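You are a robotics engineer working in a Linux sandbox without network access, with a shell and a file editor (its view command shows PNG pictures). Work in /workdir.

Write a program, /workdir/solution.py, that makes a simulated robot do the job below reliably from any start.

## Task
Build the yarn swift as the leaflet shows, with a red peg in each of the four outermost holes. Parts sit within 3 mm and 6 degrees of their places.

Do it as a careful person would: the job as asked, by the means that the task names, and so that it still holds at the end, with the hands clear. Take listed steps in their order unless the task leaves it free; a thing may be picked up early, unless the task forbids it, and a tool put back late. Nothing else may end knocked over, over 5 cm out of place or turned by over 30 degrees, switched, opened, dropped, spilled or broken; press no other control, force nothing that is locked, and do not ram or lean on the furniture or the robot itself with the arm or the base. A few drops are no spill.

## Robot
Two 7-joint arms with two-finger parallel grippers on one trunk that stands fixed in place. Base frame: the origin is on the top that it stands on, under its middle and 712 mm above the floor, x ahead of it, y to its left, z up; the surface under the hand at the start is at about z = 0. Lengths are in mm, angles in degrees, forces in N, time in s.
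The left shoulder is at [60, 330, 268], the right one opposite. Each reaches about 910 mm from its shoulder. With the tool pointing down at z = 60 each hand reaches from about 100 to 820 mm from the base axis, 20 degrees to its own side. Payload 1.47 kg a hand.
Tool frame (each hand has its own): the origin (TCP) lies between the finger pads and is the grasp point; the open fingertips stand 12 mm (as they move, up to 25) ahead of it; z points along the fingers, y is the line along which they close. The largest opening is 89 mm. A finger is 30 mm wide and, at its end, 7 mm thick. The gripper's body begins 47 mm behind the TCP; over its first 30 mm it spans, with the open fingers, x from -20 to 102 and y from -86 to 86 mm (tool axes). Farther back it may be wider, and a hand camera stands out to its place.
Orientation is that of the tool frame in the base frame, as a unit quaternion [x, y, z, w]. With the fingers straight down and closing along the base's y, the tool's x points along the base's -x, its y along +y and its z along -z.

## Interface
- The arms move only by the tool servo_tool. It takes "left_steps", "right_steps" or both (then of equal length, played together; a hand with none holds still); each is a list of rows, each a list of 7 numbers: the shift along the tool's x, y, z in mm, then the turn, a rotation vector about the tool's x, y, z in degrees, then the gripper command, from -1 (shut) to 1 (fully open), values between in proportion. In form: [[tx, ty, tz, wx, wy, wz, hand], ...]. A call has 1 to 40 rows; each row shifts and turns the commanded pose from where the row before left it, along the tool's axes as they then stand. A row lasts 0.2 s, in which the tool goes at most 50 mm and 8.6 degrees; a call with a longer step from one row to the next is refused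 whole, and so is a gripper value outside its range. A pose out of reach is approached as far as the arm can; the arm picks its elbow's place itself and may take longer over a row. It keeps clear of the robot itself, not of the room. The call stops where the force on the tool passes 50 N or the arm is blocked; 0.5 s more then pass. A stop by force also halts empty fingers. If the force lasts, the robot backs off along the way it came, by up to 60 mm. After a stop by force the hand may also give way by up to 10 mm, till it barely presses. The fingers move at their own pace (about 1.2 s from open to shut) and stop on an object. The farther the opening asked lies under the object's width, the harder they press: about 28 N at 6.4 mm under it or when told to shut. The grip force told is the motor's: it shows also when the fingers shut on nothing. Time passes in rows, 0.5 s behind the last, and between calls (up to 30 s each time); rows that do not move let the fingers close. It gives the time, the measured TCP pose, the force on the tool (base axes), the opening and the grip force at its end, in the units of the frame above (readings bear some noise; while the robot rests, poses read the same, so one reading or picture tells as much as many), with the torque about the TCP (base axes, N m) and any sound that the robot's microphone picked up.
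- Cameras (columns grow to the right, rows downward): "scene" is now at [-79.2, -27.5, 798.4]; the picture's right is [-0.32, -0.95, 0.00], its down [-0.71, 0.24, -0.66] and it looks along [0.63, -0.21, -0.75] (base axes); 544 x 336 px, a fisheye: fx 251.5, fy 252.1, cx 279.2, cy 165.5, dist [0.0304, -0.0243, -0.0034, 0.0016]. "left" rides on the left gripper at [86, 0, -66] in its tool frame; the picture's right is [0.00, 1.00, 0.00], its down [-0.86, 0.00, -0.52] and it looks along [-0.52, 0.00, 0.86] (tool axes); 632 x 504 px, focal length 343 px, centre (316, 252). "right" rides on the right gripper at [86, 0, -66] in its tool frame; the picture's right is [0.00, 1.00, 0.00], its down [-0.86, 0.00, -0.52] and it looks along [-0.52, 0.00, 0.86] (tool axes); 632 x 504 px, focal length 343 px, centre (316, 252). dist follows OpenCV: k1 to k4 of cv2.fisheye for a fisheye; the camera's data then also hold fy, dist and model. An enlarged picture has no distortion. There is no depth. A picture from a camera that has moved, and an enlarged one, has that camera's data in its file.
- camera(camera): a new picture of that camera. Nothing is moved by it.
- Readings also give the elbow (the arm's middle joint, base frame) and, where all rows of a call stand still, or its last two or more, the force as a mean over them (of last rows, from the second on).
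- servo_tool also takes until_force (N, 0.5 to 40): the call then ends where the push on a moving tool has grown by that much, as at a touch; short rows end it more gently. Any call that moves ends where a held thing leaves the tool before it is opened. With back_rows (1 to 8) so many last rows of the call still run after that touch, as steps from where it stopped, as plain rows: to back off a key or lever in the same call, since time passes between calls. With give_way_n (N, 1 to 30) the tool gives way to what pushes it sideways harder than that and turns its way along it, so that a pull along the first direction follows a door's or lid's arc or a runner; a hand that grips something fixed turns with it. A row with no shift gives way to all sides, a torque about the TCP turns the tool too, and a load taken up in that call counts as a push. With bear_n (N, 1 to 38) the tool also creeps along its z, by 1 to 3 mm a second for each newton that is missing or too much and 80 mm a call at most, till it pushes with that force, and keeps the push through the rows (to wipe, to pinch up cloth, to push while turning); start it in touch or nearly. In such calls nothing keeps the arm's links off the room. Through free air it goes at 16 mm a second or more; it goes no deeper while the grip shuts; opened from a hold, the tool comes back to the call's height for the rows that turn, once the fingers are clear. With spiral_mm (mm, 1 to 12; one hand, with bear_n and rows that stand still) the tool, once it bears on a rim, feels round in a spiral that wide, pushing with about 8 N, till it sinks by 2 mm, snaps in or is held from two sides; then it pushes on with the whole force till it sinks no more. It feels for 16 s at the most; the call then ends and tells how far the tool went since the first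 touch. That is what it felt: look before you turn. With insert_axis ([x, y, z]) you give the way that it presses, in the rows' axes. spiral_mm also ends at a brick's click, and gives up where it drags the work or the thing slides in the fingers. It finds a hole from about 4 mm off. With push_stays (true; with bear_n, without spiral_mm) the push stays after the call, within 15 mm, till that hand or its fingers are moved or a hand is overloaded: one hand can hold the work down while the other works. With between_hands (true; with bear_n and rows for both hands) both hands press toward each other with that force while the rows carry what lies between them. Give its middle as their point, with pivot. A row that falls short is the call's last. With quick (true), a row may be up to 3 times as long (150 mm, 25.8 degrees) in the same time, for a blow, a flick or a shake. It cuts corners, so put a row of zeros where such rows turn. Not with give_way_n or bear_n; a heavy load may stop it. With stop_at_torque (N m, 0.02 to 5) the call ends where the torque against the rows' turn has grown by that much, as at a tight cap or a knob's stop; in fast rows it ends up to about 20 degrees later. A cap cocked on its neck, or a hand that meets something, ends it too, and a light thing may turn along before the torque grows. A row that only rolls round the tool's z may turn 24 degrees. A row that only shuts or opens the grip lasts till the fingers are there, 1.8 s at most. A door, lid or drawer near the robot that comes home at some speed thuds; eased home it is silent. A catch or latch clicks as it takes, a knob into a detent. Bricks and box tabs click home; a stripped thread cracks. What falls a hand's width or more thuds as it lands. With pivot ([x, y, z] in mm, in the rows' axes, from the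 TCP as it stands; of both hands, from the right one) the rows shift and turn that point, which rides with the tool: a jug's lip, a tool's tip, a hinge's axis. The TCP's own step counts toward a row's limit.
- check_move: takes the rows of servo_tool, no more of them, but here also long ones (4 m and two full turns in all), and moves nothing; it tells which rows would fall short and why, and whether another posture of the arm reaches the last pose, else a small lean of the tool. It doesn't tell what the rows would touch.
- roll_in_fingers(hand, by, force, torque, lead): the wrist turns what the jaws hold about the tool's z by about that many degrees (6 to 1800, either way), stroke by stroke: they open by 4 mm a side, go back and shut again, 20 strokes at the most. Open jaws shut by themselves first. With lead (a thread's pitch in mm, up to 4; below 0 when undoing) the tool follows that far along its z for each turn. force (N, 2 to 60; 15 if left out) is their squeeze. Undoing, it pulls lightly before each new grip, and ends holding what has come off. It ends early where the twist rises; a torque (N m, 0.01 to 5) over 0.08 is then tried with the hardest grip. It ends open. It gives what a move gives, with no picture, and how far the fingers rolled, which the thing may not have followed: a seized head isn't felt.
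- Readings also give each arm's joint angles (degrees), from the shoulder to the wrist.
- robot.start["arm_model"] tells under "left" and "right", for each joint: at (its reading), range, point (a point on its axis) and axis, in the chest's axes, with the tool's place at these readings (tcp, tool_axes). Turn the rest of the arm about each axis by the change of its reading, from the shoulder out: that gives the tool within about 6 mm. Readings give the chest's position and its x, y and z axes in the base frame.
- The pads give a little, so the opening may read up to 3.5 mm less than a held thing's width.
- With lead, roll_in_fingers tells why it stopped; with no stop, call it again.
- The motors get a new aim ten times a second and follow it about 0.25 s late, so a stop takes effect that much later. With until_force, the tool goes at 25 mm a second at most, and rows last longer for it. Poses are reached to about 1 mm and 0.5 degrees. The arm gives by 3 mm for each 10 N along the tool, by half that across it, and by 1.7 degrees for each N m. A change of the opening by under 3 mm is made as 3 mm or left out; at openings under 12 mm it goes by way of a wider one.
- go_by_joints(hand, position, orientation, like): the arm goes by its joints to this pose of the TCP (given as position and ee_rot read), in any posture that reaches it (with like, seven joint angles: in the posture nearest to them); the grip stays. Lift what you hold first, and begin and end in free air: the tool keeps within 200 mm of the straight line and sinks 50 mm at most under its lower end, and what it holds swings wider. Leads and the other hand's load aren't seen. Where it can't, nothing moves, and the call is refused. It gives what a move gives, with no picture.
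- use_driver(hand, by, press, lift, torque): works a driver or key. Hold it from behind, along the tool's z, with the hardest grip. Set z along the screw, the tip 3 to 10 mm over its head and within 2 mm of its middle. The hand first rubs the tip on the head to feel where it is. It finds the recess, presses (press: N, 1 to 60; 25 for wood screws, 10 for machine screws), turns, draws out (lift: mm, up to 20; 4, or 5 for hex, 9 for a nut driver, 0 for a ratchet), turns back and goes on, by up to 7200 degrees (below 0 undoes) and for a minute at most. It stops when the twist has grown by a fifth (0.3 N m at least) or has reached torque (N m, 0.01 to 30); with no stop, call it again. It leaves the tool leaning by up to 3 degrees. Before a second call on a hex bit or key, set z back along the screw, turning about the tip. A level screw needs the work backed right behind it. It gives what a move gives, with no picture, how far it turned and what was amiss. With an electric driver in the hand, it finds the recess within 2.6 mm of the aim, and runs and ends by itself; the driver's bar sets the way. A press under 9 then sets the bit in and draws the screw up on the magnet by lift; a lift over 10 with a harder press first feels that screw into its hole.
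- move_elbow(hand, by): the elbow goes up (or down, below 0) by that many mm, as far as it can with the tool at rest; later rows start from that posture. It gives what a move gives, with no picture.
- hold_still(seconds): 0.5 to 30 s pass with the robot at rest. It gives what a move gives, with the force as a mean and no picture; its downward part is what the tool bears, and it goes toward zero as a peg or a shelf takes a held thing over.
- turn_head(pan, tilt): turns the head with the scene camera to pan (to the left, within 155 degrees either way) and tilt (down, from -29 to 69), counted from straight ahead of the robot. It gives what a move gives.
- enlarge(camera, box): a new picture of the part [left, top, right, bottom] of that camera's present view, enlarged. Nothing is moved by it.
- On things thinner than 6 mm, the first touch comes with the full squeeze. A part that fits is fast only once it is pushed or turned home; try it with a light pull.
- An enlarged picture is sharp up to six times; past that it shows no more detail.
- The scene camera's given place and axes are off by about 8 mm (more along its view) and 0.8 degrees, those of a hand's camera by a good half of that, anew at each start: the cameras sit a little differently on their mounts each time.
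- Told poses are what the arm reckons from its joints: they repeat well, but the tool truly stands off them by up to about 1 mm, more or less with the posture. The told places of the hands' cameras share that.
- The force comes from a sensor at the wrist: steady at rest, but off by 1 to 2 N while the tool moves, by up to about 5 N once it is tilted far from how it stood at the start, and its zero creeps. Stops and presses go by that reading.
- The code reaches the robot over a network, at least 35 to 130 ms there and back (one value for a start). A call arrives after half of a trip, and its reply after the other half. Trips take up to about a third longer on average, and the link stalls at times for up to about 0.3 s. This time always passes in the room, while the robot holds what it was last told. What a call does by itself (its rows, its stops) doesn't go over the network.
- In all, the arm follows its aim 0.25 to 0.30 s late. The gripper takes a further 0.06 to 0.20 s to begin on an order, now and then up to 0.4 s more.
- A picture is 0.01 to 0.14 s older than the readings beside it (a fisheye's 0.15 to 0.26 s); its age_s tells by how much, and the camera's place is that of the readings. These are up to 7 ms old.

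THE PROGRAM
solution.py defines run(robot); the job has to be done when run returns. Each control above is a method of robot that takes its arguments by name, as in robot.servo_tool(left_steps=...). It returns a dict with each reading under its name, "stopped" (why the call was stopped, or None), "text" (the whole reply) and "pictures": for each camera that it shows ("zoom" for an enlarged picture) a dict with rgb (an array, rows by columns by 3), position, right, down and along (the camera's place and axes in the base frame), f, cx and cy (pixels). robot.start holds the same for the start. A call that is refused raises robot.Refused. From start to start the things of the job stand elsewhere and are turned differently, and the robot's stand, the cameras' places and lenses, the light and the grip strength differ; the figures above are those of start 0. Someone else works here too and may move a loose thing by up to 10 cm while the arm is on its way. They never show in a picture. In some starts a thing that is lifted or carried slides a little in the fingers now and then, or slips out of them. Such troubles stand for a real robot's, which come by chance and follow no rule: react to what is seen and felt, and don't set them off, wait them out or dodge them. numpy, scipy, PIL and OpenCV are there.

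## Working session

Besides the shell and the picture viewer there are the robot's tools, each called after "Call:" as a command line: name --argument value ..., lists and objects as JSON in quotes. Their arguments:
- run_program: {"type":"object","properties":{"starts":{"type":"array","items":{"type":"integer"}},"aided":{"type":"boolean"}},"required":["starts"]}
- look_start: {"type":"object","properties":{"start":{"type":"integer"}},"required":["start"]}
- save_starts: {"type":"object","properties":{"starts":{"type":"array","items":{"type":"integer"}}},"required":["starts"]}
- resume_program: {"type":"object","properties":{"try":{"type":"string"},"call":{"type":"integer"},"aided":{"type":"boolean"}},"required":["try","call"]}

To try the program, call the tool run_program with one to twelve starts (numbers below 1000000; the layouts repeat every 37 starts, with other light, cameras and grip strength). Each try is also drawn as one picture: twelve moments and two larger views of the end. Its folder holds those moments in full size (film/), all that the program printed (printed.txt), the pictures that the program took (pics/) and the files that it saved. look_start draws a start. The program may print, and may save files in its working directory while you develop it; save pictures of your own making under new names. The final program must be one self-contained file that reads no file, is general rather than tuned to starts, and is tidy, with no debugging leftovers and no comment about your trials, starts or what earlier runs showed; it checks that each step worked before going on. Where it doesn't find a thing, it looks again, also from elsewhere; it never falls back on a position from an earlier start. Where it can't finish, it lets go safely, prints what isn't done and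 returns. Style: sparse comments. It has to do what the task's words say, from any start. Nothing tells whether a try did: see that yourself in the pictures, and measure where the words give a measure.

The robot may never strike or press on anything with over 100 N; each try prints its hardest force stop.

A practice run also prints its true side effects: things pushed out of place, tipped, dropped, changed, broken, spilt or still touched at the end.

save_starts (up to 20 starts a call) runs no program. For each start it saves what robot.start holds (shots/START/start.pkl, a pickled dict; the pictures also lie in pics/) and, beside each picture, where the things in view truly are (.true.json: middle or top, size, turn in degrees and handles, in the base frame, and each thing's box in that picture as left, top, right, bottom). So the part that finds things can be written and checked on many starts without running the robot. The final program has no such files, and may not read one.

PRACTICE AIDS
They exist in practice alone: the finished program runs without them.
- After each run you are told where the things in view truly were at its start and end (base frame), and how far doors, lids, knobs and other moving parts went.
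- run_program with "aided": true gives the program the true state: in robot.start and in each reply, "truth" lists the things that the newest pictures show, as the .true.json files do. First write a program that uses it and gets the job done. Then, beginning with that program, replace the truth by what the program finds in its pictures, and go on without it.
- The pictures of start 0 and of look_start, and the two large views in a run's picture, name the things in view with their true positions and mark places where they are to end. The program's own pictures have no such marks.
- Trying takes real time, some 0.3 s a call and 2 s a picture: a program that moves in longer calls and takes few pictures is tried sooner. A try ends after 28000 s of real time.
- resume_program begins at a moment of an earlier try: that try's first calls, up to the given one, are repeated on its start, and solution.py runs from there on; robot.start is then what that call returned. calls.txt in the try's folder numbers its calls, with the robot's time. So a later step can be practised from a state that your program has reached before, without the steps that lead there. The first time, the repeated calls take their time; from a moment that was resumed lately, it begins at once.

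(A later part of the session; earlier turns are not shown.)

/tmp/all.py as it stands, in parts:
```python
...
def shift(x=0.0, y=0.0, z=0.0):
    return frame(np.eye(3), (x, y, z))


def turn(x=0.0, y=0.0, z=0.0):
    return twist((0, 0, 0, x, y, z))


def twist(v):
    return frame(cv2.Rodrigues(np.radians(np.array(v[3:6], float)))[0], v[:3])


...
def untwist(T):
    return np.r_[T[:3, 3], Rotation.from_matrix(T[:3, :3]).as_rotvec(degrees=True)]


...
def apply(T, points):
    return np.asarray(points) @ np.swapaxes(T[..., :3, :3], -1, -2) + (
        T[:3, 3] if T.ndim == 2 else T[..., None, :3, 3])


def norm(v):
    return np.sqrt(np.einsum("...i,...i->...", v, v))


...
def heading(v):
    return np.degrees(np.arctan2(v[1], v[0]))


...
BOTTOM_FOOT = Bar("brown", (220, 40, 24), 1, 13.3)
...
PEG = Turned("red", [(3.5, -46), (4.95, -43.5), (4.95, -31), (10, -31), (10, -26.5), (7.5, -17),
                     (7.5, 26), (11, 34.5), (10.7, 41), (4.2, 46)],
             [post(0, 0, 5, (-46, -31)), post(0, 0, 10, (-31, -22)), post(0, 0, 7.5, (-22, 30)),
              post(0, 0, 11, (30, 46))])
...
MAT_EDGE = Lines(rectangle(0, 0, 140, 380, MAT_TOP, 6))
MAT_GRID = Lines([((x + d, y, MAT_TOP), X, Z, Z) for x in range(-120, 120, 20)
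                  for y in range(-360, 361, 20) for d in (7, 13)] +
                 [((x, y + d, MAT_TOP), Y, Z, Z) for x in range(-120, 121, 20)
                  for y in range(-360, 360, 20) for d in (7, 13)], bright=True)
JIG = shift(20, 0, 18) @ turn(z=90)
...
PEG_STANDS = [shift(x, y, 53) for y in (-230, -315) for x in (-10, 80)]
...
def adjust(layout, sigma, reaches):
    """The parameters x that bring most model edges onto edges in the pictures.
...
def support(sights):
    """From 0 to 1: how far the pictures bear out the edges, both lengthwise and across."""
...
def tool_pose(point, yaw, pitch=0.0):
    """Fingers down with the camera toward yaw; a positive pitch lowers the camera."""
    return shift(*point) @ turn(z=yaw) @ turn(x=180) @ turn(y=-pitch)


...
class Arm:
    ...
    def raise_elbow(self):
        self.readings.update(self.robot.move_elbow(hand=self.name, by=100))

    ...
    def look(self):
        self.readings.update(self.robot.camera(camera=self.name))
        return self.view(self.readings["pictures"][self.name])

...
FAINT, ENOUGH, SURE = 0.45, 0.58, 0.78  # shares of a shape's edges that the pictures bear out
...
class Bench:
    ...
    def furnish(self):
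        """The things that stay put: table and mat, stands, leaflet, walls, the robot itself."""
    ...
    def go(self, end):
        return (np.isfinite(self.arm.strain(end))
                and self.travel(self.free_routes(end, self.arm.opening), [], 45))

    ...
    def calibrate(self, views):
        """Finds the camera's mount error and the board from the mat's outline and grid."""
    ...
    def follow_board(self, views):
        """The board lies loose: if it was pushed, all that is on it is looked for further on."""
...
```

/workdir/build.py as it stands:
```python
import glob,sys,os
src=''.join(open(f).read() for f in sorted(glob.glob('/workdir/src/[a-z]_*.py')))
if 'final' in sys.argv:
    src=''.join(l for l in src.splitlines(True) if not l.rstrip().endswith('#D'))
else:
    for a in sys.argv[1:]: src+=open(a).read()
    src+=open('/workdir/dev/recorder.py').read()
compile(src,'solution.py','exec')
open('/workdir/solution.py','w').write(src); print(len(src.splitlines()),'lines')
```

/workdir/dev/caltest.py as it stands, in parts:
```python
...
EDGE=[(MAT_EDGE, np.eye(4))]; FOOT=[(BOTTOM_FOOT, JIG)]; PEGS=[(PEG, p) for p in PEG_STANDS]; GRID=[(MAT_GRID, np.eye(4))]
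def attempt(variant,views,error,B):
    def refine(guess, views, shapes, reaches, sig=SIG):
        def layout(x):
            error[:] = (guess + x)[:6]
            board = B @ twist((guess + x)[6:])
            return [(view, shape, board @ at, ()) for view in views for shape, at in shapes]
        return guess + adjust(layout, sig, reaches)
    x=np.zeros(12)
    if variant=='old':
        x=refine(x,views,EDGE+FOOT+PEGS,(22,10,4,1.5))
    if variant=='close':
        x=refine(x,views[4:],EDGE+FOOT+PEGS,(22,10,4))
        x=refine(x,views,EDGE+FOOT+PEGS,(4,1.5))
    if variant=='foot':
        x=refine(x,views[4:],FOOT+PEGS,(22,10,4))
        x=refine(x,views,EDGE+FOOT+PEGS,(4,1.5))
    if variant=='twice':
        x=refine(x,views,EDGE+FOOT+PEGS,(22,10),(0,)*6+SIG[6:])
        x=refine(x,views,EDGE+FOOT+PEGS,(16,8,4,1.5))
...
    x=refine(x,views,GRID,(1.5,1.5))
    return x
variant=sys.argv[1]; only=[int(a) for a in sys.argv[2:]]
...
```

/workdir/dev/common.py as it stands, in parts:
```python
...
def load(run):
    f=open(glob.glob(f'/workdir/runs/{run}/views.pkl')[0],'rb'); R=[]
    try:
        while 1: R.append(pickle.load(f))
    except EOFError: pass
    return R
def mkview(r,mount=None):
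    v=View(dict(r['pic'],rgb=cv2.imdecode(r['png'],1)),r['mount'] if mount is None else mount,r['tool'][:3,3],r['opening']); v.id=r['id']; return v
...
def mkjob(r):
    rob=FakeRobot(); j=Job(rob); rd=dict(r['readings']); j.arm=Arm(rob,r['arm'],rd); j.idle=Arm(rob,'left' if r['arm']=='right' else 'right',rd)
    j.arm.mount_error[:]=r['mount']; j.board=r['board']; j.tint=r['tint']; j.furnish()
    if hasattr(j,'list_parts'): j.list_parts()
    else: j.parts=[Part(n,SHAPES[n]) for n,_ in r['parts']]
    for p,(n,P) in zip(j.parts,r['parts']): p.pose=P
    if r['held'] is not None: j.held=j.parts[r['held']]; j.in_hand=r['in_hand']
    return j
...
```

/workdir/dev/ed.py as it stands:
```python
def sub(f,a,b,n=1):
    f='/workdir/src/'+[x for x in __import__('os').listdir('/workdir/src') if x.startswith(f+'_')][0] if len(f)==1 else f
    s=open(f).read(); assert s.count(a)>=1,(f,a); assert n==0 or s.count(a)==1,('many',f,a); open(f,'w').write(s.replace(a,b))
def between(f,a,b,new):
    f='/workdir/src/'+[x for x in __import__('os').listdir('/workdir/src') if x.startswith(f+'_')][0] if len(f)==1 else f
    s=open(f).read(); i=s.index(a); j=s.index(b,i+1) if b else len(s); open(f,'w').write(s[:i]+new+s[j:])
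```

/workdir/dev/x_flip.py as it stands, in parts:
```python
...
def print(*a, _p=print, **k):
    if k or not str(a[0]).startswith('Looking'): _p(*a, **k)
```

```bash
cd /workdir && python - <<'E'
exec(open('dev/ed.py').read())
sub('dev/caltest.py',"    x=refine(x,views,GRID,(1.5,1.5))","""    if variant.startswith('each'):
        sh=EDGE+FOOT+PEGS if variant=='each' else FOOT+PEGS
        x=np.mean([refine(x,[v],sh,(25,10,4),(0,0,0,0,0,0,10,10,6,0,0,1)) for v in views[4:]],0); x[8]=0
        x=refine(x,views,EDGE+FOOT+PEGS,(16,8,4,1.5),(4,4,8,.5,.5,.5,1,1,0,0,0,.5))
    x=refine(x,views,GRID,(1.5,1.5))""")
E
(OMP_NUM_THREADS=1 timeout 550 python dev/caltest.py each > /tmp/c1.txt &  OMP_NUM_THREADS=1 timeout 550 python dev/caltest.py eachfoot > /tmp/c2.txt; wait); cat /tmp/c1.txt /tmp/c2.txt
```

```text
each 0 / 122 1.3 s each [[ 0.6   0.56 17.  ]
 [ 0.6   0.56 17.  ]
 [ 0.61  0.68 19.  ]
 [ 0.61  0.68 19.  ]]
eachfoot 11 BAD [20.1   0.46] [0.6 0.7 0.6 0.6 0.7 0.7 0.7] [0.23 0.28 0.16]
eachfoot 31 BAD [10.   -0.31] [0.6 0.6 0.6 0.6 0.1 0.7 0.1] [0.08 0.83 0.16]
eachfoot 46 BAD [7.27 4.08] [0.6 0.5 0.5 0.5 0.1 0.6 0.1] [0.34 0.82 0.05]
eachfoot 3 / 122 1.2 s each [[ 0.6   0.56 17.  ]
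 [ 0.6   0.56 17.  ]
 [ 0.61  0.68 19.  ]
 [ 0.61  0.68 19.  ]]
```

```bash
cd /workdir && python - <<'E'
exec(open('dev/ed.py').read())
between('f','    def calibrate(self, views):','    def follow_board(self, views):','''    def calibrate(self, far_views):
        """Finds the camera's mount error and the board from the mat's outline and grid."""
        near_views, error = [], self.arm.mount_error
        for y, spin in ((60, 110), (0, 0), (-60, -110)):
            spot = apply(self.board, (40, y, 200))
            if self.go(tool_pose(spot, heading(spot - self.arm.base) + spin)):
                if not spin:
                    self.arm.raise_elbow()
                near_views.append(self.arm.look())
        all_views = far_views + near_views
        outline = [(MAT_EDGE, np.eye(4)), (BOTTOM_FOOT, JIG)] + [(PEG, p) for p in PEG_STANDS]

        def refine(guess, views, shapes, reaches, sigma=(4, 4, 8, 0.5, 0.5, 0.5, 1, 1, 0, 0, 0, 1)):
            def layout(x):
                error[:] = (guess + x)[:6]
                board = self.board @ twist((guess + x)[6:])
                return [(view, shape, board @ at, ()) for view in views for shape, at in shapes]
            return guess + adjust(layout, sigma, reaches)

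        for _ in range(3 if near_views[1:] else 0):
            # Seen from all round, the mount error cancels out in the board's mean place.
            x = np.mean([refine(0, [view], outline, (25, 10, 4), (0,) * 6 + (10, 10, 6, 0, 0, 1))
                         for view in near_views], 0)
            x[8] = 0
            x = refine(x, all_views, outline, (16, 8, 4, 1.5))
            x = refine(x, all_views, [(MAT_GRID, np.eye(4))], (1.5, 1.5))
            board = self.board @ twist(x[6:])
            grid, foot = np.transpose([[support([(view, MAT_GRID, board, ())]),
                                        support([(view, BOTTOM_FOOT, board @ JIG, ())])]
                                       for view in near_views])
            rim = support([(view, MAT_EDGE, board, ()) for view in all_views])
            note('cal', x, untwist(board), grid, foot, '%.2f' % rim)  #D
            if grid.min() > 0.3 and rim > 0.3 and np.median(foot) > FAINT:
                self.board = board
                self.furnish()
                return True
        return False

''')
E
cat > dev/caltest2.py <<'E'
exec(open('/workdir/dev/common.py').read())
cv2.setNumThreads(1)
S=pickle.load(open('/tmp/calset.pkl','rb')); par=int(sys.argv[1]); L=[]
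def note(*a): L.append(a)
rng=np.random.default_rng(par); n=0;bad=0;E=[]
for s,R in sorted(S.items())[par::2]:
    for k in range(4):
        j=mkjob(dict(R[6],parts=[])); j.parts=[]; j.arm.mount_error[:]=0
        views=[mkview(r,j.arm.mount_error) for r in R]; yb=round(j.board[1,3]/50)*50
        if k: j.board=shift(270+rng.uniform(-15,15),yb+rng.uniform(-12,12))@turn(z=rng.uniform(-2,2))
        it=iter(views[4:]); j.go=lambda p:True; j.arm.raise_elbow=lambda:0; j.arm.look=lambda:next(it); L.clear(); b0=j.board[:2,3]
        ok=j.calibrate(views[:4]); e=j.board[:2,3]-(265,yb); n+=1; E.append(e)
        if not ok or norm(e)>2.5 or len(L)>1: print(s,b0,ok,e,len(L),L[0][3:])
print(n,np.mean(E,0),np.std(E,0))
E
(OMP_NUM_THREADS=1 timeout 550 python dev/caltest2.py 0 > /tmp/c1.txt 2>&1 &  OMP_NUM_THREADS=1 timeout 550 python dev/caltest2.py 1 > /tmp/c2.txt 2>&1; wait); cat /tmp/c1.txt /tmp/c2.txt
```

```text
11 [ 284.43 -245.55] False [19.43  4.45] 3 (array([0.08, 0.03, 0.58]), array([0.04, 0.12, 0.87]), '0.46')
29 [ 282.96 -259.24] False [17.96 -9.24] 3 (array([0.15, 0.11, 0.13]), array([0.1 , 0.19, 0.18]), '0.55')
31 [ 280.91 -338.45] False [15.91 11.55] 3 (array([0.14, 0.68, 0.06]), array([0.41, 0.82, 0.05]), '0.56')
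45 [ 283.31 -308.96] True [-0.79 -0.51] 2 (array([0.16, 0.17, 0.13]), array([0.23, 0.13, 0.3 ]), '0.28')
70 [ 278.   -343.83] True [-0.48 -0.52] 2 (array([0.12, 0.68, 0.05]), array([0.41, 0.93, 0.04]), '0.61')
70 [ 284.82 -343.25] False [19.82  6.75] 3 (array([0.05, 0.68, 0.11]), array([0.06, 0.92, 0.07]), '0.55')
124 [ 0.32 -0.17] [3.31 1.56]
24 [ 283.91 -358.39] False [18.91 -8.39] 3 (array([0.15, 0.1 , 0.12]), array([0.11, 0.31, 0.13]), '0.15')
40 [ 284.15 -343.41] False [19.15  6.59] 3 (array([0.11, 0.13, 0.73]), array([0.06, 0.16, 0.73]), '0.46')
64 [ 283.62 -142.88] False [18.62  7.12] 3 (array([0.07, 0.07, 0.08]), array([0.11, 0.07, 0.12]), '0.56')
64 [ 280.35 -139.47] True [-0.35 -0.33] 2 (array([0.06, 0.07, 0.04]), array([0.11, 0.16, 0.27]), '0.56')
120 [ 0.31 -0.28] [3.   1.27]
```

```bash
cd /workdir && cat runs/044_start72/printed.txt | head -5; awk '{printf "%s:%s:%s ", $1, $2, substr($4,1,3)}' runs/044_start72/calls.txt | fold -w 200 | sed -n 14,32p; cat mont.py
```

```text
Looking again: the peg isn't where it was put
Looking again: the swift isn't as it was seen
The yarn swift is built.
99:260.5:cam 200:260.6:enl 201:263.5:ser 202:263.6:cam 203:263.6:enl 204:265.7:ser 205:265.8:cam 206:265.8:enl 207:274.8:ser 208:281.9:ser 209:281.9:cam 210:282.0:enl 211:283.9:ser 212:285.0:ser 213:2
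85.1:cam 214:285.1:enl 215:286.7:ser 216:287.8:ser 217:289.0:ser 218:289.0:cam 219:289.1:enl 220:290.6:ser 221:292.3:ser 222:292.3:cam 223:292.4:enl 224:294.2:ser 225:295.1:mov 226:296.8:ser 227:296.9
:che 228:299.6:ser 229:299.7:cam 230:299.7:che 231:302.5:ser 232:302.5:cam 233:302.6:che 234:305.1:ser 235:305.2:cam 236:305.2:che 237:308.0:ser 238:308.0:cam 239:313.5:che 240:315.0:ser 241:315.1:che
 242:320.6:ser 243:320.7:cam 244:320.7:enl 245:323.6:ser 246:323.6:cam 247:323.6:enl 248:326.5:ser 249:327.9:ser 250:331.8:ser 251:333.4:ser 252:333.4:cam 253:333.5:enl 254:333.6:che 255:335.9:ser 256
:336.0:cam 257:336.0:enl 258:339.0:cam 259:339.1:enl 260:339.2:che 261:345.1:ser 262:345.2:cam 263:345.2:enl 264:347.9:ser 265:347.9:cam 266:347.9:enl 267:351.2:ser 268:351.2:cam 269:351.3:enl 270:352
.5:ser 271:354.2:ser 272:354.3:cam 273:354.3:enl 274:356.1:ser 275:357.1:mov 276:358.6:ser 277:358.7:che 278:361.4:ser 279:361.5:cam 280:361.6:che 281:364.3:ser 282:364.3:cam 283:364.4:che 284:366.9:s
er 285:367.0:cam 286:367.1:che 287:369.8:ser 288:369.8:cam 289:371.3:che 290:374.2:ser 291:375.1:mov 292:377.1:go_ 293:378.2:go_ 294:379.4:che 295:380.7:ser 296:380.8:che 297:386.3:ser 298:386.4:cam 2
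99:386.4:enl 300:389.2:ser 301:389.3:cam 302:389.3:enl 303:392.2:ser 304:393.8:ser 305:395.9:ser 306:396.0:cam 307:396.0:enl 308:396.4:che 309:402.5:ser 310:402.6:cam 311:402.6:enl 312:405.6:ser 313:4
05.6:cam 314:405.7:enl 315:414.6:ser 316:421.8:ser 317:421.8:cam 318:421.8:enl 319:423.8:ser 320:424.9:ser 321:426.1:ser 322:426.1:cam 323:426.2:enl 324:427.7:ser 325:427.7:cam 326:427.8:enl 327:430.5
:ser 328:430.5:cam 329:430.6:enl 330:432.1:ser 331:432.2:cam 332:432.2:enl 333:433.7:ser 334:435.7:ser 335:435.8:cam 336:435.8:enl 337:437.3:mov 338:437.9:che 339:439.1:ser 340:439.1:che 341:444.5:ser
 342:444.5:cam 343:444.5:enl 344:447.4:ser 345:447.4:cam 346:447.5:enl 347:450.3:ser 348:451.7:ser 349:453.6:ser 350:453.7:cam 351:453.7:enl 352:453.9:che 353:457.4:ser 354:457.5:cam 355:457.5:enl 356
:460.5:ser 357:460.6:cam 358:460.6:enl 359:462.8:ser 360:462.8:cam 361:462.9:enl 362:465.1:ser 363:465.1:cam 364:465.2:enl 365:474.1:ser 366:481.3:ser 367:481.3:cam 368:481.4:enl 369:483.8:ser 370:485
.1:ser 371:485.2:cam 372:485.2:enl 373:486.8:ser 374:488.7:ser 375:488.8:cam 376:488.8:enl 377:490.6:mov 378:491.3:che 379:492.5:ser 380:492.6:che 381:495.3:ser 382:495.3:cam 383:495.4:enl 384:498.2:s
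er 385:498.2:cam 386:498.3:enl 387:501.1:ser 388:502.9:ser 389:505.1:ser 390:505.1:cam 391:505.1:enl 392:505.3:che 393:509.4:ser 394:509.5:cam 395:509.5:enl 396:512.4:ser 397:512.4:cam 398:512.5:enl 3
99:521.5:ser 400:528.6:ser 401:528.7:cam 402:528.7:enl 403:531.4:ser 404:532.5:ser 405:532.6:cam 406:532.6:enl 407:534.2:ser 408:536.2:ser 409:536.2:cam 410:536.3:enl 411:537.8:mov 412:538.4:che 413:5
39.6:ser 414:539.6:che 415:542.2:ser 416:542.2:cam 417:542.2:enl 418:545.1:ser 419:545.1:cam 420:545.1:enl 421:548.0:ser 422:549.6:ser 423:551.5:ser 424:551.6:cam 425:551.6:enl 426:551.9:che 427:559.0
:ser 428:559.0:cam 429:559.1:enl 430:562.2:ser 431:562.2:cam 432:562.3:enl 433:571.4:ser 434:578.5:ser 435:578.5:cam 436:578.6:enl 437:581.1:ser 438:581.1:cam 439:581.2:enl 440:583.9:ser 441:583.9:cam
 442:584.0:enl 443:586.7:ser 444:586.7:cam 445:586.8:enl 446:589.3:ser 447:590.4:ser 448:590.5:cam 449:590.5:enl 450:592.2:ser 451:594.0:ser 452:594.0:cam 453:594.1:enl 454:595.8:mov 455:597.2:ser 456
:598.1:mov 457:599.7:ser 458:599.8:che 459:602.9:ser 460:603.0:cam 461:603.0:che 462:605.8:ser 463:605.8:cam 464:605.9:che 465:608.4:ser 466:608.5:cam 467:608.5:che 468:611.3:ser 469:611.3:cam import sys
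from PIL import Image, ImageDraw
def mont(files,out,cols=3,rot=0,scale=1.0):
    ims=[Image.open(f).convert('RGB') for f in files]
    if rot: ims=[i.rotate(rot) for i in ims]
    ims=[i.resize((int(i.width*scale),int(i.height*scale)),Image.LANCZOS) for i in ims]
    w=max(i.width for i in ims);h=max(i.height for i in ims)
    M=Image.new('RGB',(w*cols,h*((len(ims)+cols-1)//cols)))
    for k,i in enumerate(ims):
        ImageDraw.Draw(i).text((3,3),'/'.join(files[k].split('/')[-3:]),fill=(255,255,0))
        M.paste(i,((k%cols)*w,(k//cols)*h))
    M.save(out)
if __name__=='__main__':
    mont(sys.argv[5:],sys.argv[1],int(sys.argv[2]),int(sys.argv[3]),float(sys.argv[4]))
```

```bash
cd /workdir && python - <<'E'
exec(open('dev/ed.py').read())
sub('f','''        for _ in range(3 if near_views[1:] else 0):
            # Seen from all round, the mount error cancels out in the board's mean place.
            x = np.mean([refine(0, [view],''','''        for ahead in (0, -12, 12) if near_views[1:] else ():
            # Seen from all round, the mount error cancels out in the board's mean place.
            x = ahead * np.eye(12)[6]
            x = np.mean([refine(x, [view],''')
E
(OMP_NUM_THREADS=1 timeout 550 python dev/caltest2.py 0 > /tmp/c1.txt 2>&1 &  OMP_NUM_THREADS=1 timeout 550 python dev/caltest2.py 1 > /tmp/c2.txt 2>&1; wait); cat /tmp/c1.txt /tmp/c2.txt; P=runs/044_start72/pics; python mont.py pics/a.png 3 0 0.8 $P/209_right.png $P/210_zoom.png $P/214_zoom.png $P/218_right.png $P/219_zoom.png $P/222_right.png
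```

```text
11 [ 284.43 -245.55] True [0.37 0.2 ] 2 (array([0.08, 0.03, 0.58]), array([0.04, 0.12, 0.87]), '0.46')
29 [ 282.96 -259.24] True [-0.67 -0.02] 2 (array([0.16, 0.11, 0.14]), array([0.27, 0.12, 0.11]), '0.46')
31 [ 280.91 -338.45] True [-0.09 -0.58] 2 (array([0.14, 0.68, 0.06]), array([0.41, 0.82, 0.05]), '0.56')
45 [ 283.31 -308.96] True [-0.79 -0.51] 2 (array([0.15, 0.17, 0.13]), array([0.22, 0.14, 0.29]), '0.28')
70 [ 278.   -343.83] True [-0.48 -0.52] 2 (array([0.04, 0.68, 0.08]), array([0.04, 0.92, 0.3 ]), '0.62')
70 [ 284.82 -343.25] True [-0.48 -0.52] 2 (array([0.12, 0.68, 0.05]), array([0.41, 0.93, 0.03]), '0.61')
70 [ 276.25 -343.06] True [-0.48 -0.52] 2 (array([0.02, 0.69, 0.69]), array([0.3 , 0.93, 0.21]), '0.65')
124 [-0.28 -0.29] [0.36 0.31]
24 [ 283.91 -358.39] True [-0.74  0.15] 2 (array([0.15, 0.1 , 0.12]), array([0.11, 0.31, 0.13]), '0.15')
40 [ 284.15 -343.41] True [-0.18 -0.97] 2 (array([0.11, 0.83, 0.09]), array([0.47, 0.5 , 0.33]), '0.60')
64 [ 283.62 -142.88] True [-0.35 -0.33] 2 (array([0.06, 0.07, 0.04]), array([0.11, 0.16, 0.27]), '0.56')
120 [-0.18 -0.33] [0.41 0.48]Traceback (most recent call last):
  File "/workdir/mont.py", line 14, in <module>
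    mont(sys.argv[5:],sys.argv[1],int(sys.argv[2]),int(sys.argv[3]),float(sys.argv[4]))
    ~~~~^^^^^^^^^^^^^^^^^^^^^^^^^^^^^^^^^^^^^^^^^^^^^^^^^^^^^^^^^^^^^^^^^^^^^^^^^^^^^^^
  File "/workdir/mont.py", line 4, in mont
    ims=[Image.open(f).convert('RGB') for f in files]
         ~~~~~~~~~~^^^
    fp = builtins.open(filename, "rb")
FileNotFoundError: [Errno 2] No such file or directory: 'runs/044_start72/pics/209_right.png'
```

View /workdir/pics/a.png

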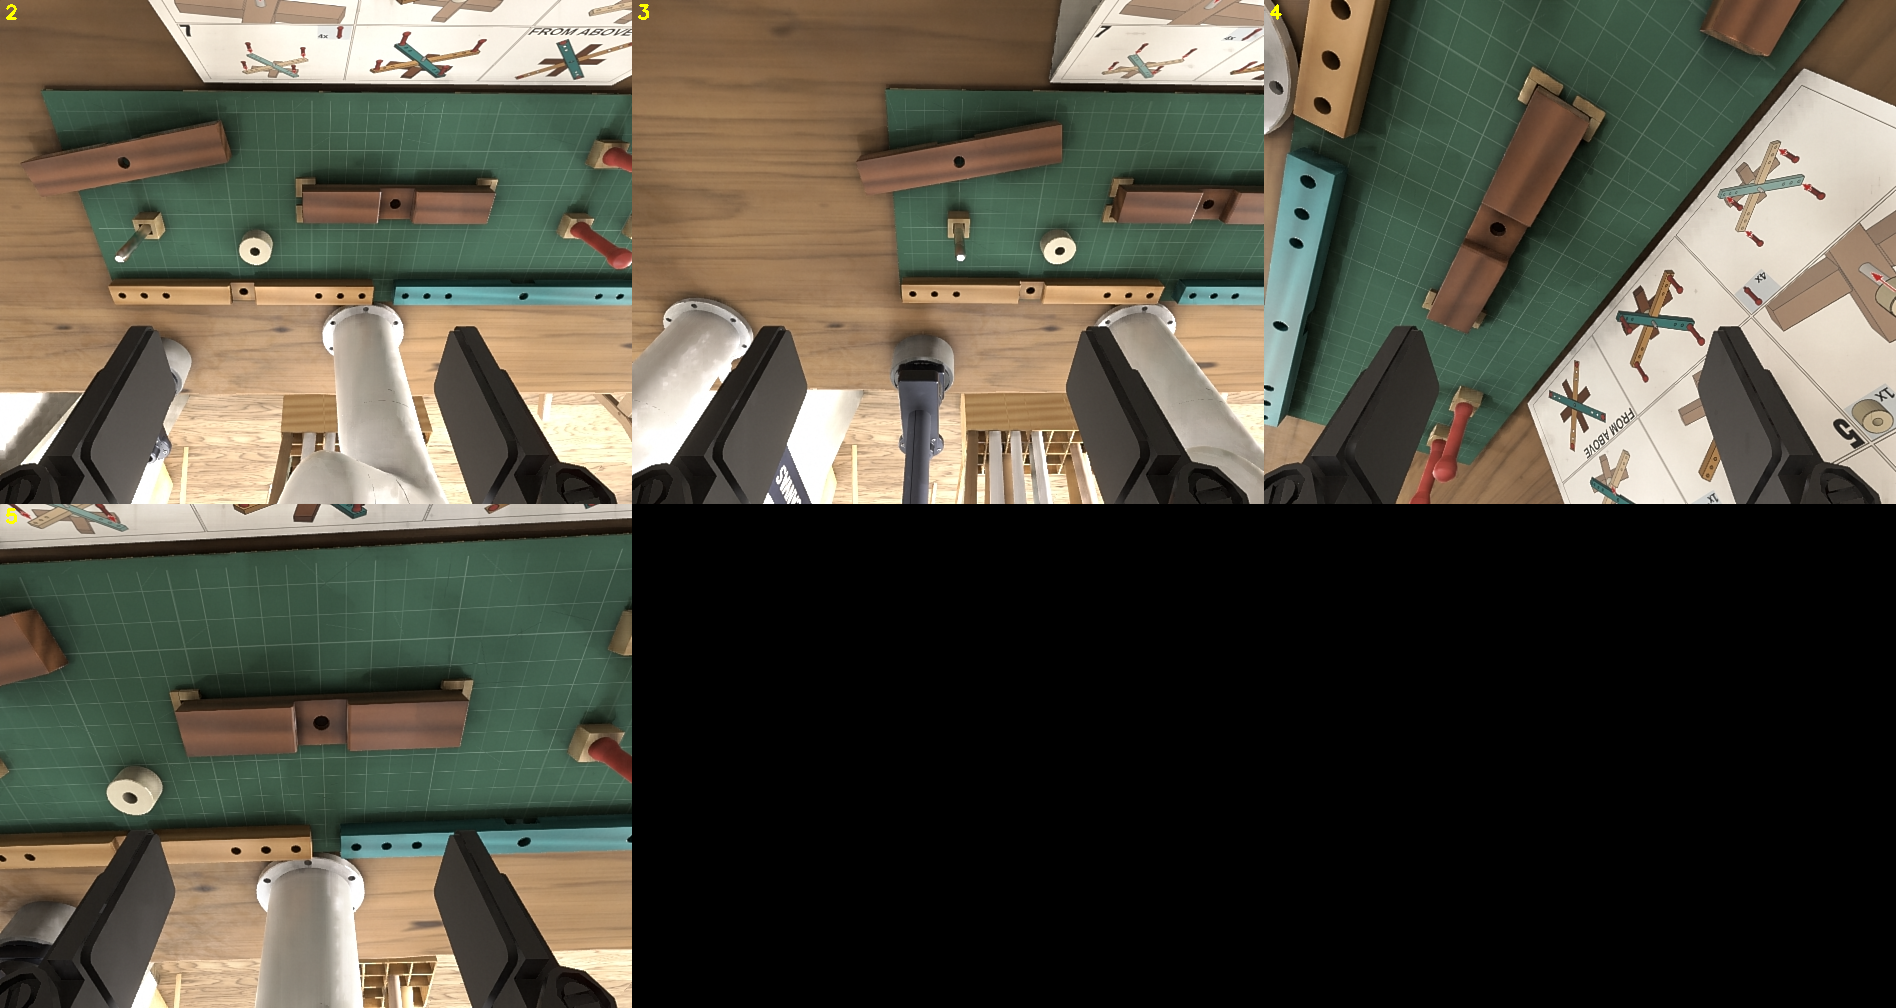

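```bash
cd /workdir && ls runs/044_start72/pics/*.png | wc -l; ls runs/044_start72/pics/*.png | tail -3; ls runs/044_start72 runs/044_start72/film; cat > dev/x_snap.py <<'E'


def run(robot):
    r = robot.start
    print({k: r[k] for k in r if k.startswith('right_') and 'joint' not in k})
    for k, p in r['pictures'].items():
        cv2.imwrite('snap_%s.png' % k, np.asarray(p['rgb'], np.uint8)[..., ::-1])
    r = robot.camera(camera='right')
    cv2.imwrite('snap_now.png', np.asarray(r['pictures']['right']['rgb'], np.uint8)[..., ::-1])
    for t in r['truth']:
        if 'swift' in t['name']: print(t['name'], t['centre'], t['yaw'], t['tilt'])
E
python build.py dev/x_snap.py
```

```text
217
runs/044_start72/pics/506_right.png
runs/044_start72/pics/509_right.png
runs/044_start72/pics/512_right.png
runs/044_start72:
calls.txt
film
film.png
pics
printed.txt
solution.py

runs/044_start72/film:
00_0s.png
01_24s.png
02_61s.png
03_94s.png
04_121s.png
05_160s.png
06_213s.png
07_266s.png
08_332s.png
09_415s.png
10_512s.png
11_611s.png
2038 lines
```

Call:
resume_program --try "044_start72" --call 219 --aided true

```text
start 72: the program ran to its end; ended at 289 s after 1 calls; force stops 0; side effects: swift peg0 is still touched; picture: runs/046_start72/film.png
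truly, at the start (base frame, mm): swift cross foot middle [334.0, -32.0, 18.0], turned -95.0 degrees; swift spindle middle [255.0, -50.0, 50.0], turned -90.0 degrees; swift collar middle [370.0, -286.0, 17.0], turned -57.0 degrees; plain swift arm middle [169.0, -94.0, 15.0], turned -102.0 degrees; teal swift arm middle [149.0, -569.0, 15.0], turned -86.0 degrees; swift peg middle [255.0, -580.0, 53.0], turned -90.0 degrees; swift peg middle [255.0, -665.0, 53.0], turned -90.0 degrees; swift peg middle [345.0, -580.0, 53.0], turned -90.0 degrees; swift peg middle [345.0, -665.0, 53.0], turned -90.0 degrees; felt pen middle [613.0, -64.0, 298.0], turned -100.0 degrees; felt pen middle [612.0, -80.0, 302.0], turned -99.0 degrees; felt pen middle [623.0, -58.0, 298.0], turned 55.0 degrees; felt pen middle [612.0, -95.0, 302.0], turned 50.0 degrees; felt pen middle [625.0, -99.0, 298.0], turned -103.0 degrees; felt pen middle [612.0, -124.0, 298.0], turned 56.0 degrees; jute pouch middle [635.0, -93.0, 310.0], turned -90.0 degrees
truly, at the end (base frame, mm): swift cross foot middle [285.0, -350.0, 18.0], turned 179.0 degrees; swift spindle middle [285.0, -350.0, 54.0], turned -150.0 degrees; swift collar middle [284.0, -351.0, 41.0], turned -74.0 degrees; plain swift arm middle [285.0, -350.0, 61.0], turned 135.0 degrees; teal swift arm middle [285.0, -350.0, 61.0], turned 45.0 degrees; swift peg middle [402.0, -234.0, 100.0], turned -28.0 degrees; swift peg middle [255.0, -665.0, 53.0], turned -90.0 degrees; swift peg middle [345.0, -580.0, 53.0], turned -90.0 degrees; swift peg middle [345.0, -665.0, 53.0], turned -90.0 degrees; yarn swift leaflet middle [510.0, -350.0, 133.0], turned -90.0 degrees; swift bottom foot middle [285.0, -350.0, 18.0], turned -90.0 degrees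; swift project board middle [265.0, -350.0, 14.0], turned -90.0 degrees; paper towel roll middle [590.0, 433.0, 302.0], turned 90.0 degrees; felt pen middle [612.0, -124.0, 298.0], turned 56.0 degrees; twine roll middle [623.0, -397.0, 246.0], turned -90.0 degrees; felt pen middle [612.0, -95.0, 302.0], turned 50.0 degrees
truly, parts that move: left socket flap turns from 0 (shut) to 95 (open) degrees: -0 at the start, -0 to -0 on the way, -0 at the end
{'right_position': [401.9, -234.0, 132.1], 'right_ee_rot': [0.966, 0.259, 0.001, 0.002], 'right_contact_force': [0.1, 0.5, -0.5], 'right_torque': [-0.09, 0.01, -0.02], 'right_opening': 21.2, 'right_gripper_force': 27.7, 'right_elbow': [38.2, -321.1, 564.9]}
swift cross foot [285.0, -350.0, 18.0] 179.0 0
swift spindle [285.0, -350.0, 54.0] -150.0 0
swift collar [284.0, -351.0, 41.0] -74.0 0
plain swift arm [285.0, -350.0, 61.0] 135.0 0
teal swift arm [285.0, -350.0, 61.0] 45.0 1
swift peg [402.0, -234.0, 100.0] -28.0 0
swift peg [345.0, -580.0, 53.0] -90.0 0
yarn swift leaflet [510.0, -350.0, 133.0] -90.0 0
swift bottom foot [285.0, -350.0, 18.0] -90.0 0
swift project board [265.0, -350.0, 14.0] -90.0 0
```

Call:
resume_program --try "044_start72" --call 223 --aided true

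```text
start 72: the program ran to its end; ended at 292 s after 1 calls; force stops 0; side effects: none; picture: runs/047_start72/film.png
truly, at the start (base frame, mm): swift cross foot middle [334.0, -32.0, 18.0], turned -95.0 degrees; swift spindle middle [255.0, -50.0, 50.0], turned -90.0 degrees; swift collar middle [370.0, -286.0, 17.0], turned -57.0 degrees; plain swift arm middle [169.0, -94.0, 15.0], turned -102.0 degrees; teal swift arm middle [149.0, -569.0, 15.0], turned -86.0 degrees; swift peg middle [255.0, -580.0, 53.0], turned -90.0 degrees; swift peg middle [255.0, -665.0, 53.0], turned -90.0 degrees; swift peg middle [345.0, -580.0, 53.0], turned -90.0 degrees; swift peg middle [345.0, -665.0, 53.0], turned -90.0 degrees; felt pen middle [613.0, -64.0, 298.0], turned -100.0 degrees; felt pen middle [612.0, -80.0, 302.0], turned -99.0 degrees; felt pen middle [623.0, -58.0, 298.0], turned 55.0 degrees; felt pen middle [612.0, -95.0, 302.0], turned 50.0 degrees; felt pen middle [625.0, -99.0, 298.0], turned -103.0 degrees; felt pen middle [612.0, -124.0, 298.0], turned 56.0 degrees; jute pouch middle [635.0, -93.0, 310.0], turned -90.0 degrees
truly, at the end (base frame, mm): swift cross foot middle [285.0, -350.0, 18.0], turned 179.0 degrees; swift spindle middle [286.0, -349.0, 54.0], turned -142.0 degrees; plain swift arm middle [286.0, -349.0, 61.0], turned 140.0 degrees; teal swift arm middle [286.0, -349.0, 61.0], turned 50.0 degrees; swift peg middle [401.0, -217.0, 108.0], turned -52.0 degrees; swift peg middle [255.0, -665.0, 53.0], turned -90.0 degrees; swift peg middle [345.0, -580.0, 53.0], turned -90.0 degrees; swift peg middle [345.0, -665.0, 53.0], turned -90.0 degrees; yarn swift leaflet middle [510.0, -350.0, 133.0], turned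 -90.0 degrees; swift bottom foot middle [285.0, -351.0, 18.0], turned -90.0 degrees; paper towel roll middle [590.0, 433.0, 302.0], turned 90.0 degrees; felt pen middle [612.0, -124.0, 298.0], turned 56.0 degrees; swift project board middle [265.0, -350.0, 14.0], turned -90.0 degrees; felt pen middle [612.0, -95.0, 302.0], turned 50.0 degrees; twine roll middle [623.0, -333.0, 322.0], turned -90.0 degrees; felt pen middle [629.0, -113.0, 295.0], turned -165.0 degrees
{'right_position': [402.3, -234.1, 191.9], 'right_ee_rot': [0.966, 0.259, 0.001, 0.002], 'right_contact_force': [-0.1, 0.6, 0.5], 'right_torque': [-0.09, -0.02, -0.02], 'right_opening': 32.8, 'right_gripper_force': 0.0, 'right_elbow': [6.2, -320.1, 560.9]}
swift cross foot [285.0, -350.0, 18.0] 179.0 0
swift spindle [286.0, -349.0, 54.0] -142.0 2
plain swift arm [286.0, -349.0, 61.0] 140.0 0
teal swift arm [286.0, -349.0, 61.0] 50.0 1
swift peg [402.0, -217.0, 107.0] -52.0 16
swift peg [255.0, -665.0, 53.0] -90.0 0
swift peg [345.0, -580.0, 53.0] -90.0 0
swift peg [345.0, -665.0, 53.0] -90.0 0
yarn swift leaflet [510.0, -350.0, 133.0] -90.0 0
swift bottom foot [285.0, -351.0, 18.0] -90.0 0
swift project board [265.0, -350.0, 14.0] -90.0 0
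```

```bash
cd /workdir; python - <<'E'
import json,glob
for f in sorted(glob.glob('runs/044_start72/pics/2[2-5]*_zoom.json')):
    j=json.load(open(f)); print(f[-13:],j.get('position'),j.get('t'))
E
```

```text
223_zoom.json [316.5, -640.5, 197.5] None
227_zoom.json [476.7, -190.2, 243.7] None
230_zoom.json [477.7, -190.4, 217.2] None
234_zoom.json [477.2, -190.0, 215.9] None
239_zoom.json [477.3, -190.0, 205.5] None
243_zoom.json [477.4, -189.8, 200.4] None
248_zoom.json [477.1, -190.0, 198.2] None
252_zoom.json [477.6, -190.1, 257.8] None
```

```bash
cd /workdir && P=runs/044_start72/pics; python mont.py pics/a.png 4 0 0.7 $P/239_zoom.png $P/243_zoom.png $P/248_zoom.png $P/252_zoom.png; grep -A32 "===== peg" runs/045_start72/log.txt | grep -E "gap|align|locate peg" | head -14 | cut -c1-170; cat dev/rel.py | head -30
```

```text
[189 248] locate peg [83, 84] 1 0.91 [-0.2  0.1  0.3  0.2  0.1  0. ] T [255.0, -580.0, 53.0] -90.0/0 e[-0.2  0.   0.1]
[192 251] locate peg [83, 84, 85, 86] 1 0.95 [-0.2  0.  -0.5 -0.1 -0.1 -0. ] T [255.0, -580.0, 53.0] -90.0/0 e[-0.4  0.  -0.4]
[197 257] locate peg [87, 88] 1 0.93 [-0.  -0.2  0.4 -0.1  0.5 -0. ] T [255.0, -580.0, 98.0] -90.0/0 e[-0.3 -0.2  0.2]
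[201 264] locate peg [89, 90] 1 0.91 [ 0.2  0.1  0.3 -0.   0.2  0. ] T [400.0, -234.0, 146.0] -15.0/1 e[-0.2 -0.1  0.3]
[201 264] align [  0.8  -0.6 -25.6] 0.2
[204 267] locate peg [91, 92] 1 0.92 [-0.  -0.  -0.1  0.  -0.3  0. ] T [401.0, -235.0, 121.0] -15.0/0 e[0.3 0.1 0.5]
[204 267] align [-1.2  0.6 -1.8] 0.4
[207 270] locate peg [93, 94] 1 0.93 [-0.   0.   0.1 -0.   0.1  0. ] T [400.0, -234.0, 119.0] -15.0/1 e[ 0.4 -0.4  0.5]
[207 270] align [-0.3 -0.5  0.1] 0.2
[211 286] locate peg [95, 96] 1 0.96 [ 0.1  0.1  0.1  0.  -0.1 -0. ] T [400.0, -235.0, 110.0] -15.0/1 e[ 0.6  0.3 -0.1]
[211 286] gap 9.1 (8.9) z 109.9 miss 0.0 off 0.2 T [400.0, -235.0, 110.0] -15.0/1 e[ 0.6  0.3 -0.1]
[214 288] locate peg [97, 98] 1 0.95 [ 0.   0.  -0.   0.1 -0.1 -0. ] T [400.0, -234.0, 102.0] -15.0/1 e[ 0.2 -0.3  0.9]
[229 302] locate peg [103, 104] 1 0.98 [ 0.1 -0.1  0.5  0.4  0.2 -0. ] T [345.0, -580.0, 53.0] -90.0/0 e[ 0.  -0.3  0.4]
[232 305] locate peg [103, 104, 105, 106] 1 0.98 [-0.1  0.1 -0.3 -0.  -0.  -0. ] T [345.0, -580.0, 53.0] -90.0/0 e[-0.1 -0.1  0.1]
# per peg release: bar, true peg z before -> after, bar tilt before/after, number of pegs in, KICK
exec(open('/workdir/dev/common.py').read())
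for run in sys.argv[1:]:
    R=load(run); out=[]
    for i in range(1,len(R)-1):
        a,b=R[i],R[i+1]
        if a['held'] is None or a['held']<6 or b['held'] is not None: continue
        P=[p for _,p in b['parts']]; peg=P[a['held']]
        if peg is None or P[4] is None or P[5] is None or a['truth'] is None: continue
        j,s=min(((j,s) for j in (4,5) for s in (-1,1)),key=lambda js:norm(apply(P[js[0]],(165*js[1],0,40))-peg[:3,3]))
        hole=apply(P[j],(165*s,0,9))
        if norm(hole[:2]-peg[:2,3])>5: continue
        v=mkview(a)
        e,h=apply(inv(peg),[v.pose[:3,3],hole]); d=h-e; p=e-d*(e[:2]@d[:2])/(d[:2]@d[:2])
        def near(r):
            c=[t for t in r['truth'] if t['name']=='swift peg']
            return min(c,key=lambda t:norm(peg[:3,3]-t['centre'])) if c else None
        ta,tb=near(a),near(b)
        def tl(r,n): return [t['tilt'] for t in r['truth'] if t['name']==n]
        kick=tb is None or norm(np.subtract(ta['centre'],tb['centre']))>6
        nin=sum(1 for q in P[6:] if q is not None and 90<q[2,3]<112)
        F=a['readings'][a['arm']+'_contact_force']
        out.append('%s%s n%d g%.1f z%d>%s F%s%s'%('pt'[j-4],'-+'[int(hole[0]>285)],nin,-31-p[2],ta['centre'][2],'%d'%tb['centre'][2] if tb else '?',np.round(F,1)[2],' KICK' if kick else ''))
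    print(run[4:],' | '.join(out))
```

View /workdir/pics/a.png

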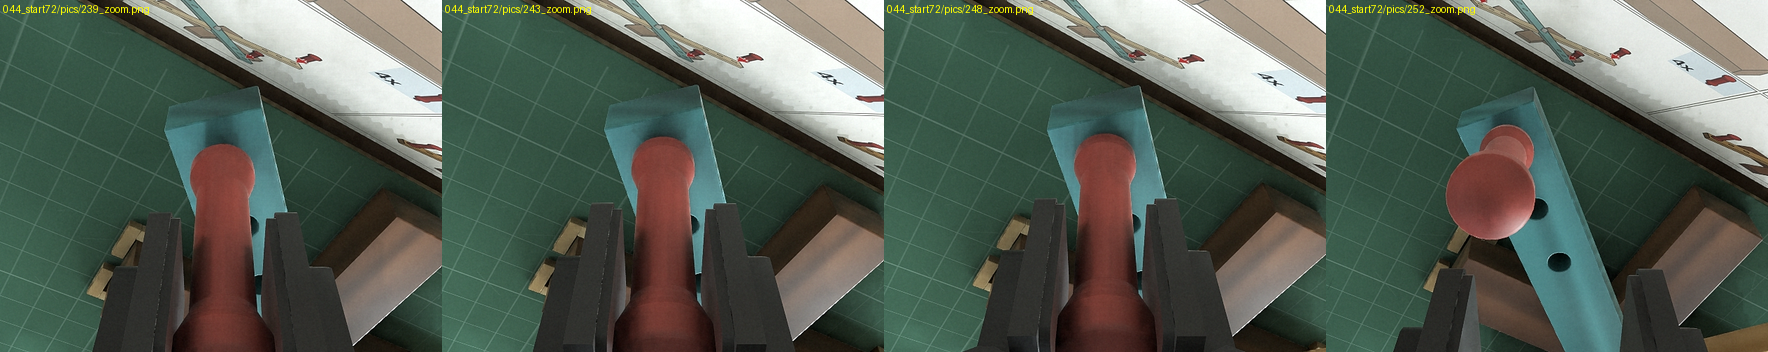

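```bash
cd /workdir && timeout 500 python dev/rel.py $(ls runs | grep -E '^(035|036|037|040|041|043|045)_') > /tmp/rel.txt; tr '|' '\n' < /tmp/rel.txt | sed -E 's/start[0-9]+//' | awk 'NF>3{print $1,$2,$4,$6}' | sort | uniq -c | sort -k3,3 -k2,2 -k4,4; grep -c . /tmp/rel.txt; grep KICK /tmp/rel.txt
```

```text
      1 t+ n1 z100>100 
      8 t+ n1 z100>101 
      2 t+ n1 z100>99 
      2 t+ n1 z101>100 
     20 t+ n1 z101>101 
      1 t+ n1 z102>100 
      9 t+ n1 z102>101 
      1 t+ n1 z102>102 
      1 t+ n1 z103>100 
      1 t+ n1 z103>101 
      2 t+ n1 z103>103 
      1 t+ n1 z104>101 
      1 t+ n1 z98>99 
      1 t+ n1 z99>101 
      4 t+ n1 z99>99 
      2 t- n2 z100>101 
      2 t- n2 z101>100 
     28 t- n2 z101>101 
      1 t- n2 z101>102 
      1 t- n2 z101>78 KICK
      1 t- n2 z101>99 
      6 t- n2 z102>101 
      2 t- n2 z102>102 
      3 t- n2 z102>103 
      1 t- n2 z103>101 
      1 t- n2 z103>102 
      4 t- n2 z103>103 
      2 t- n2 z99>99 
      6 p+ n3 z100>101 
     21 p+ n3 z101>101 
      2 p+ n3 z102>101 
      1 p+ n3 z99>101 
      1 p- n3 z100>101 
     19 p- n3 z101>101 
      2 p- n3 z102>101 
      4 p+ n4 z100>101 
     17 p+ n4 z101>101 
      1 p+ n4 z102>101 
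      4 p- n4 z100>101 
     19 p- n4 z101>101 
      6 p- n4 z102>101 
      1 t+ n4 z99>99 
56
start67 t+ n1 g0.3 z99>99 F0.5 | t- n2 g1.5 z101>78 F1.0 KICK | t+ n1 g0.0 z99>99 F0.9 | t- n2 g0.5 z103>103 F1.0 | t+ n1 g-0.5 z103>103 F1.3
```

```bash
cd /workdir && cp -r src src_bak8 && awk 'length>100 && !/#D$/' src/*.py; python build.py
```

```text
2027 lines
```

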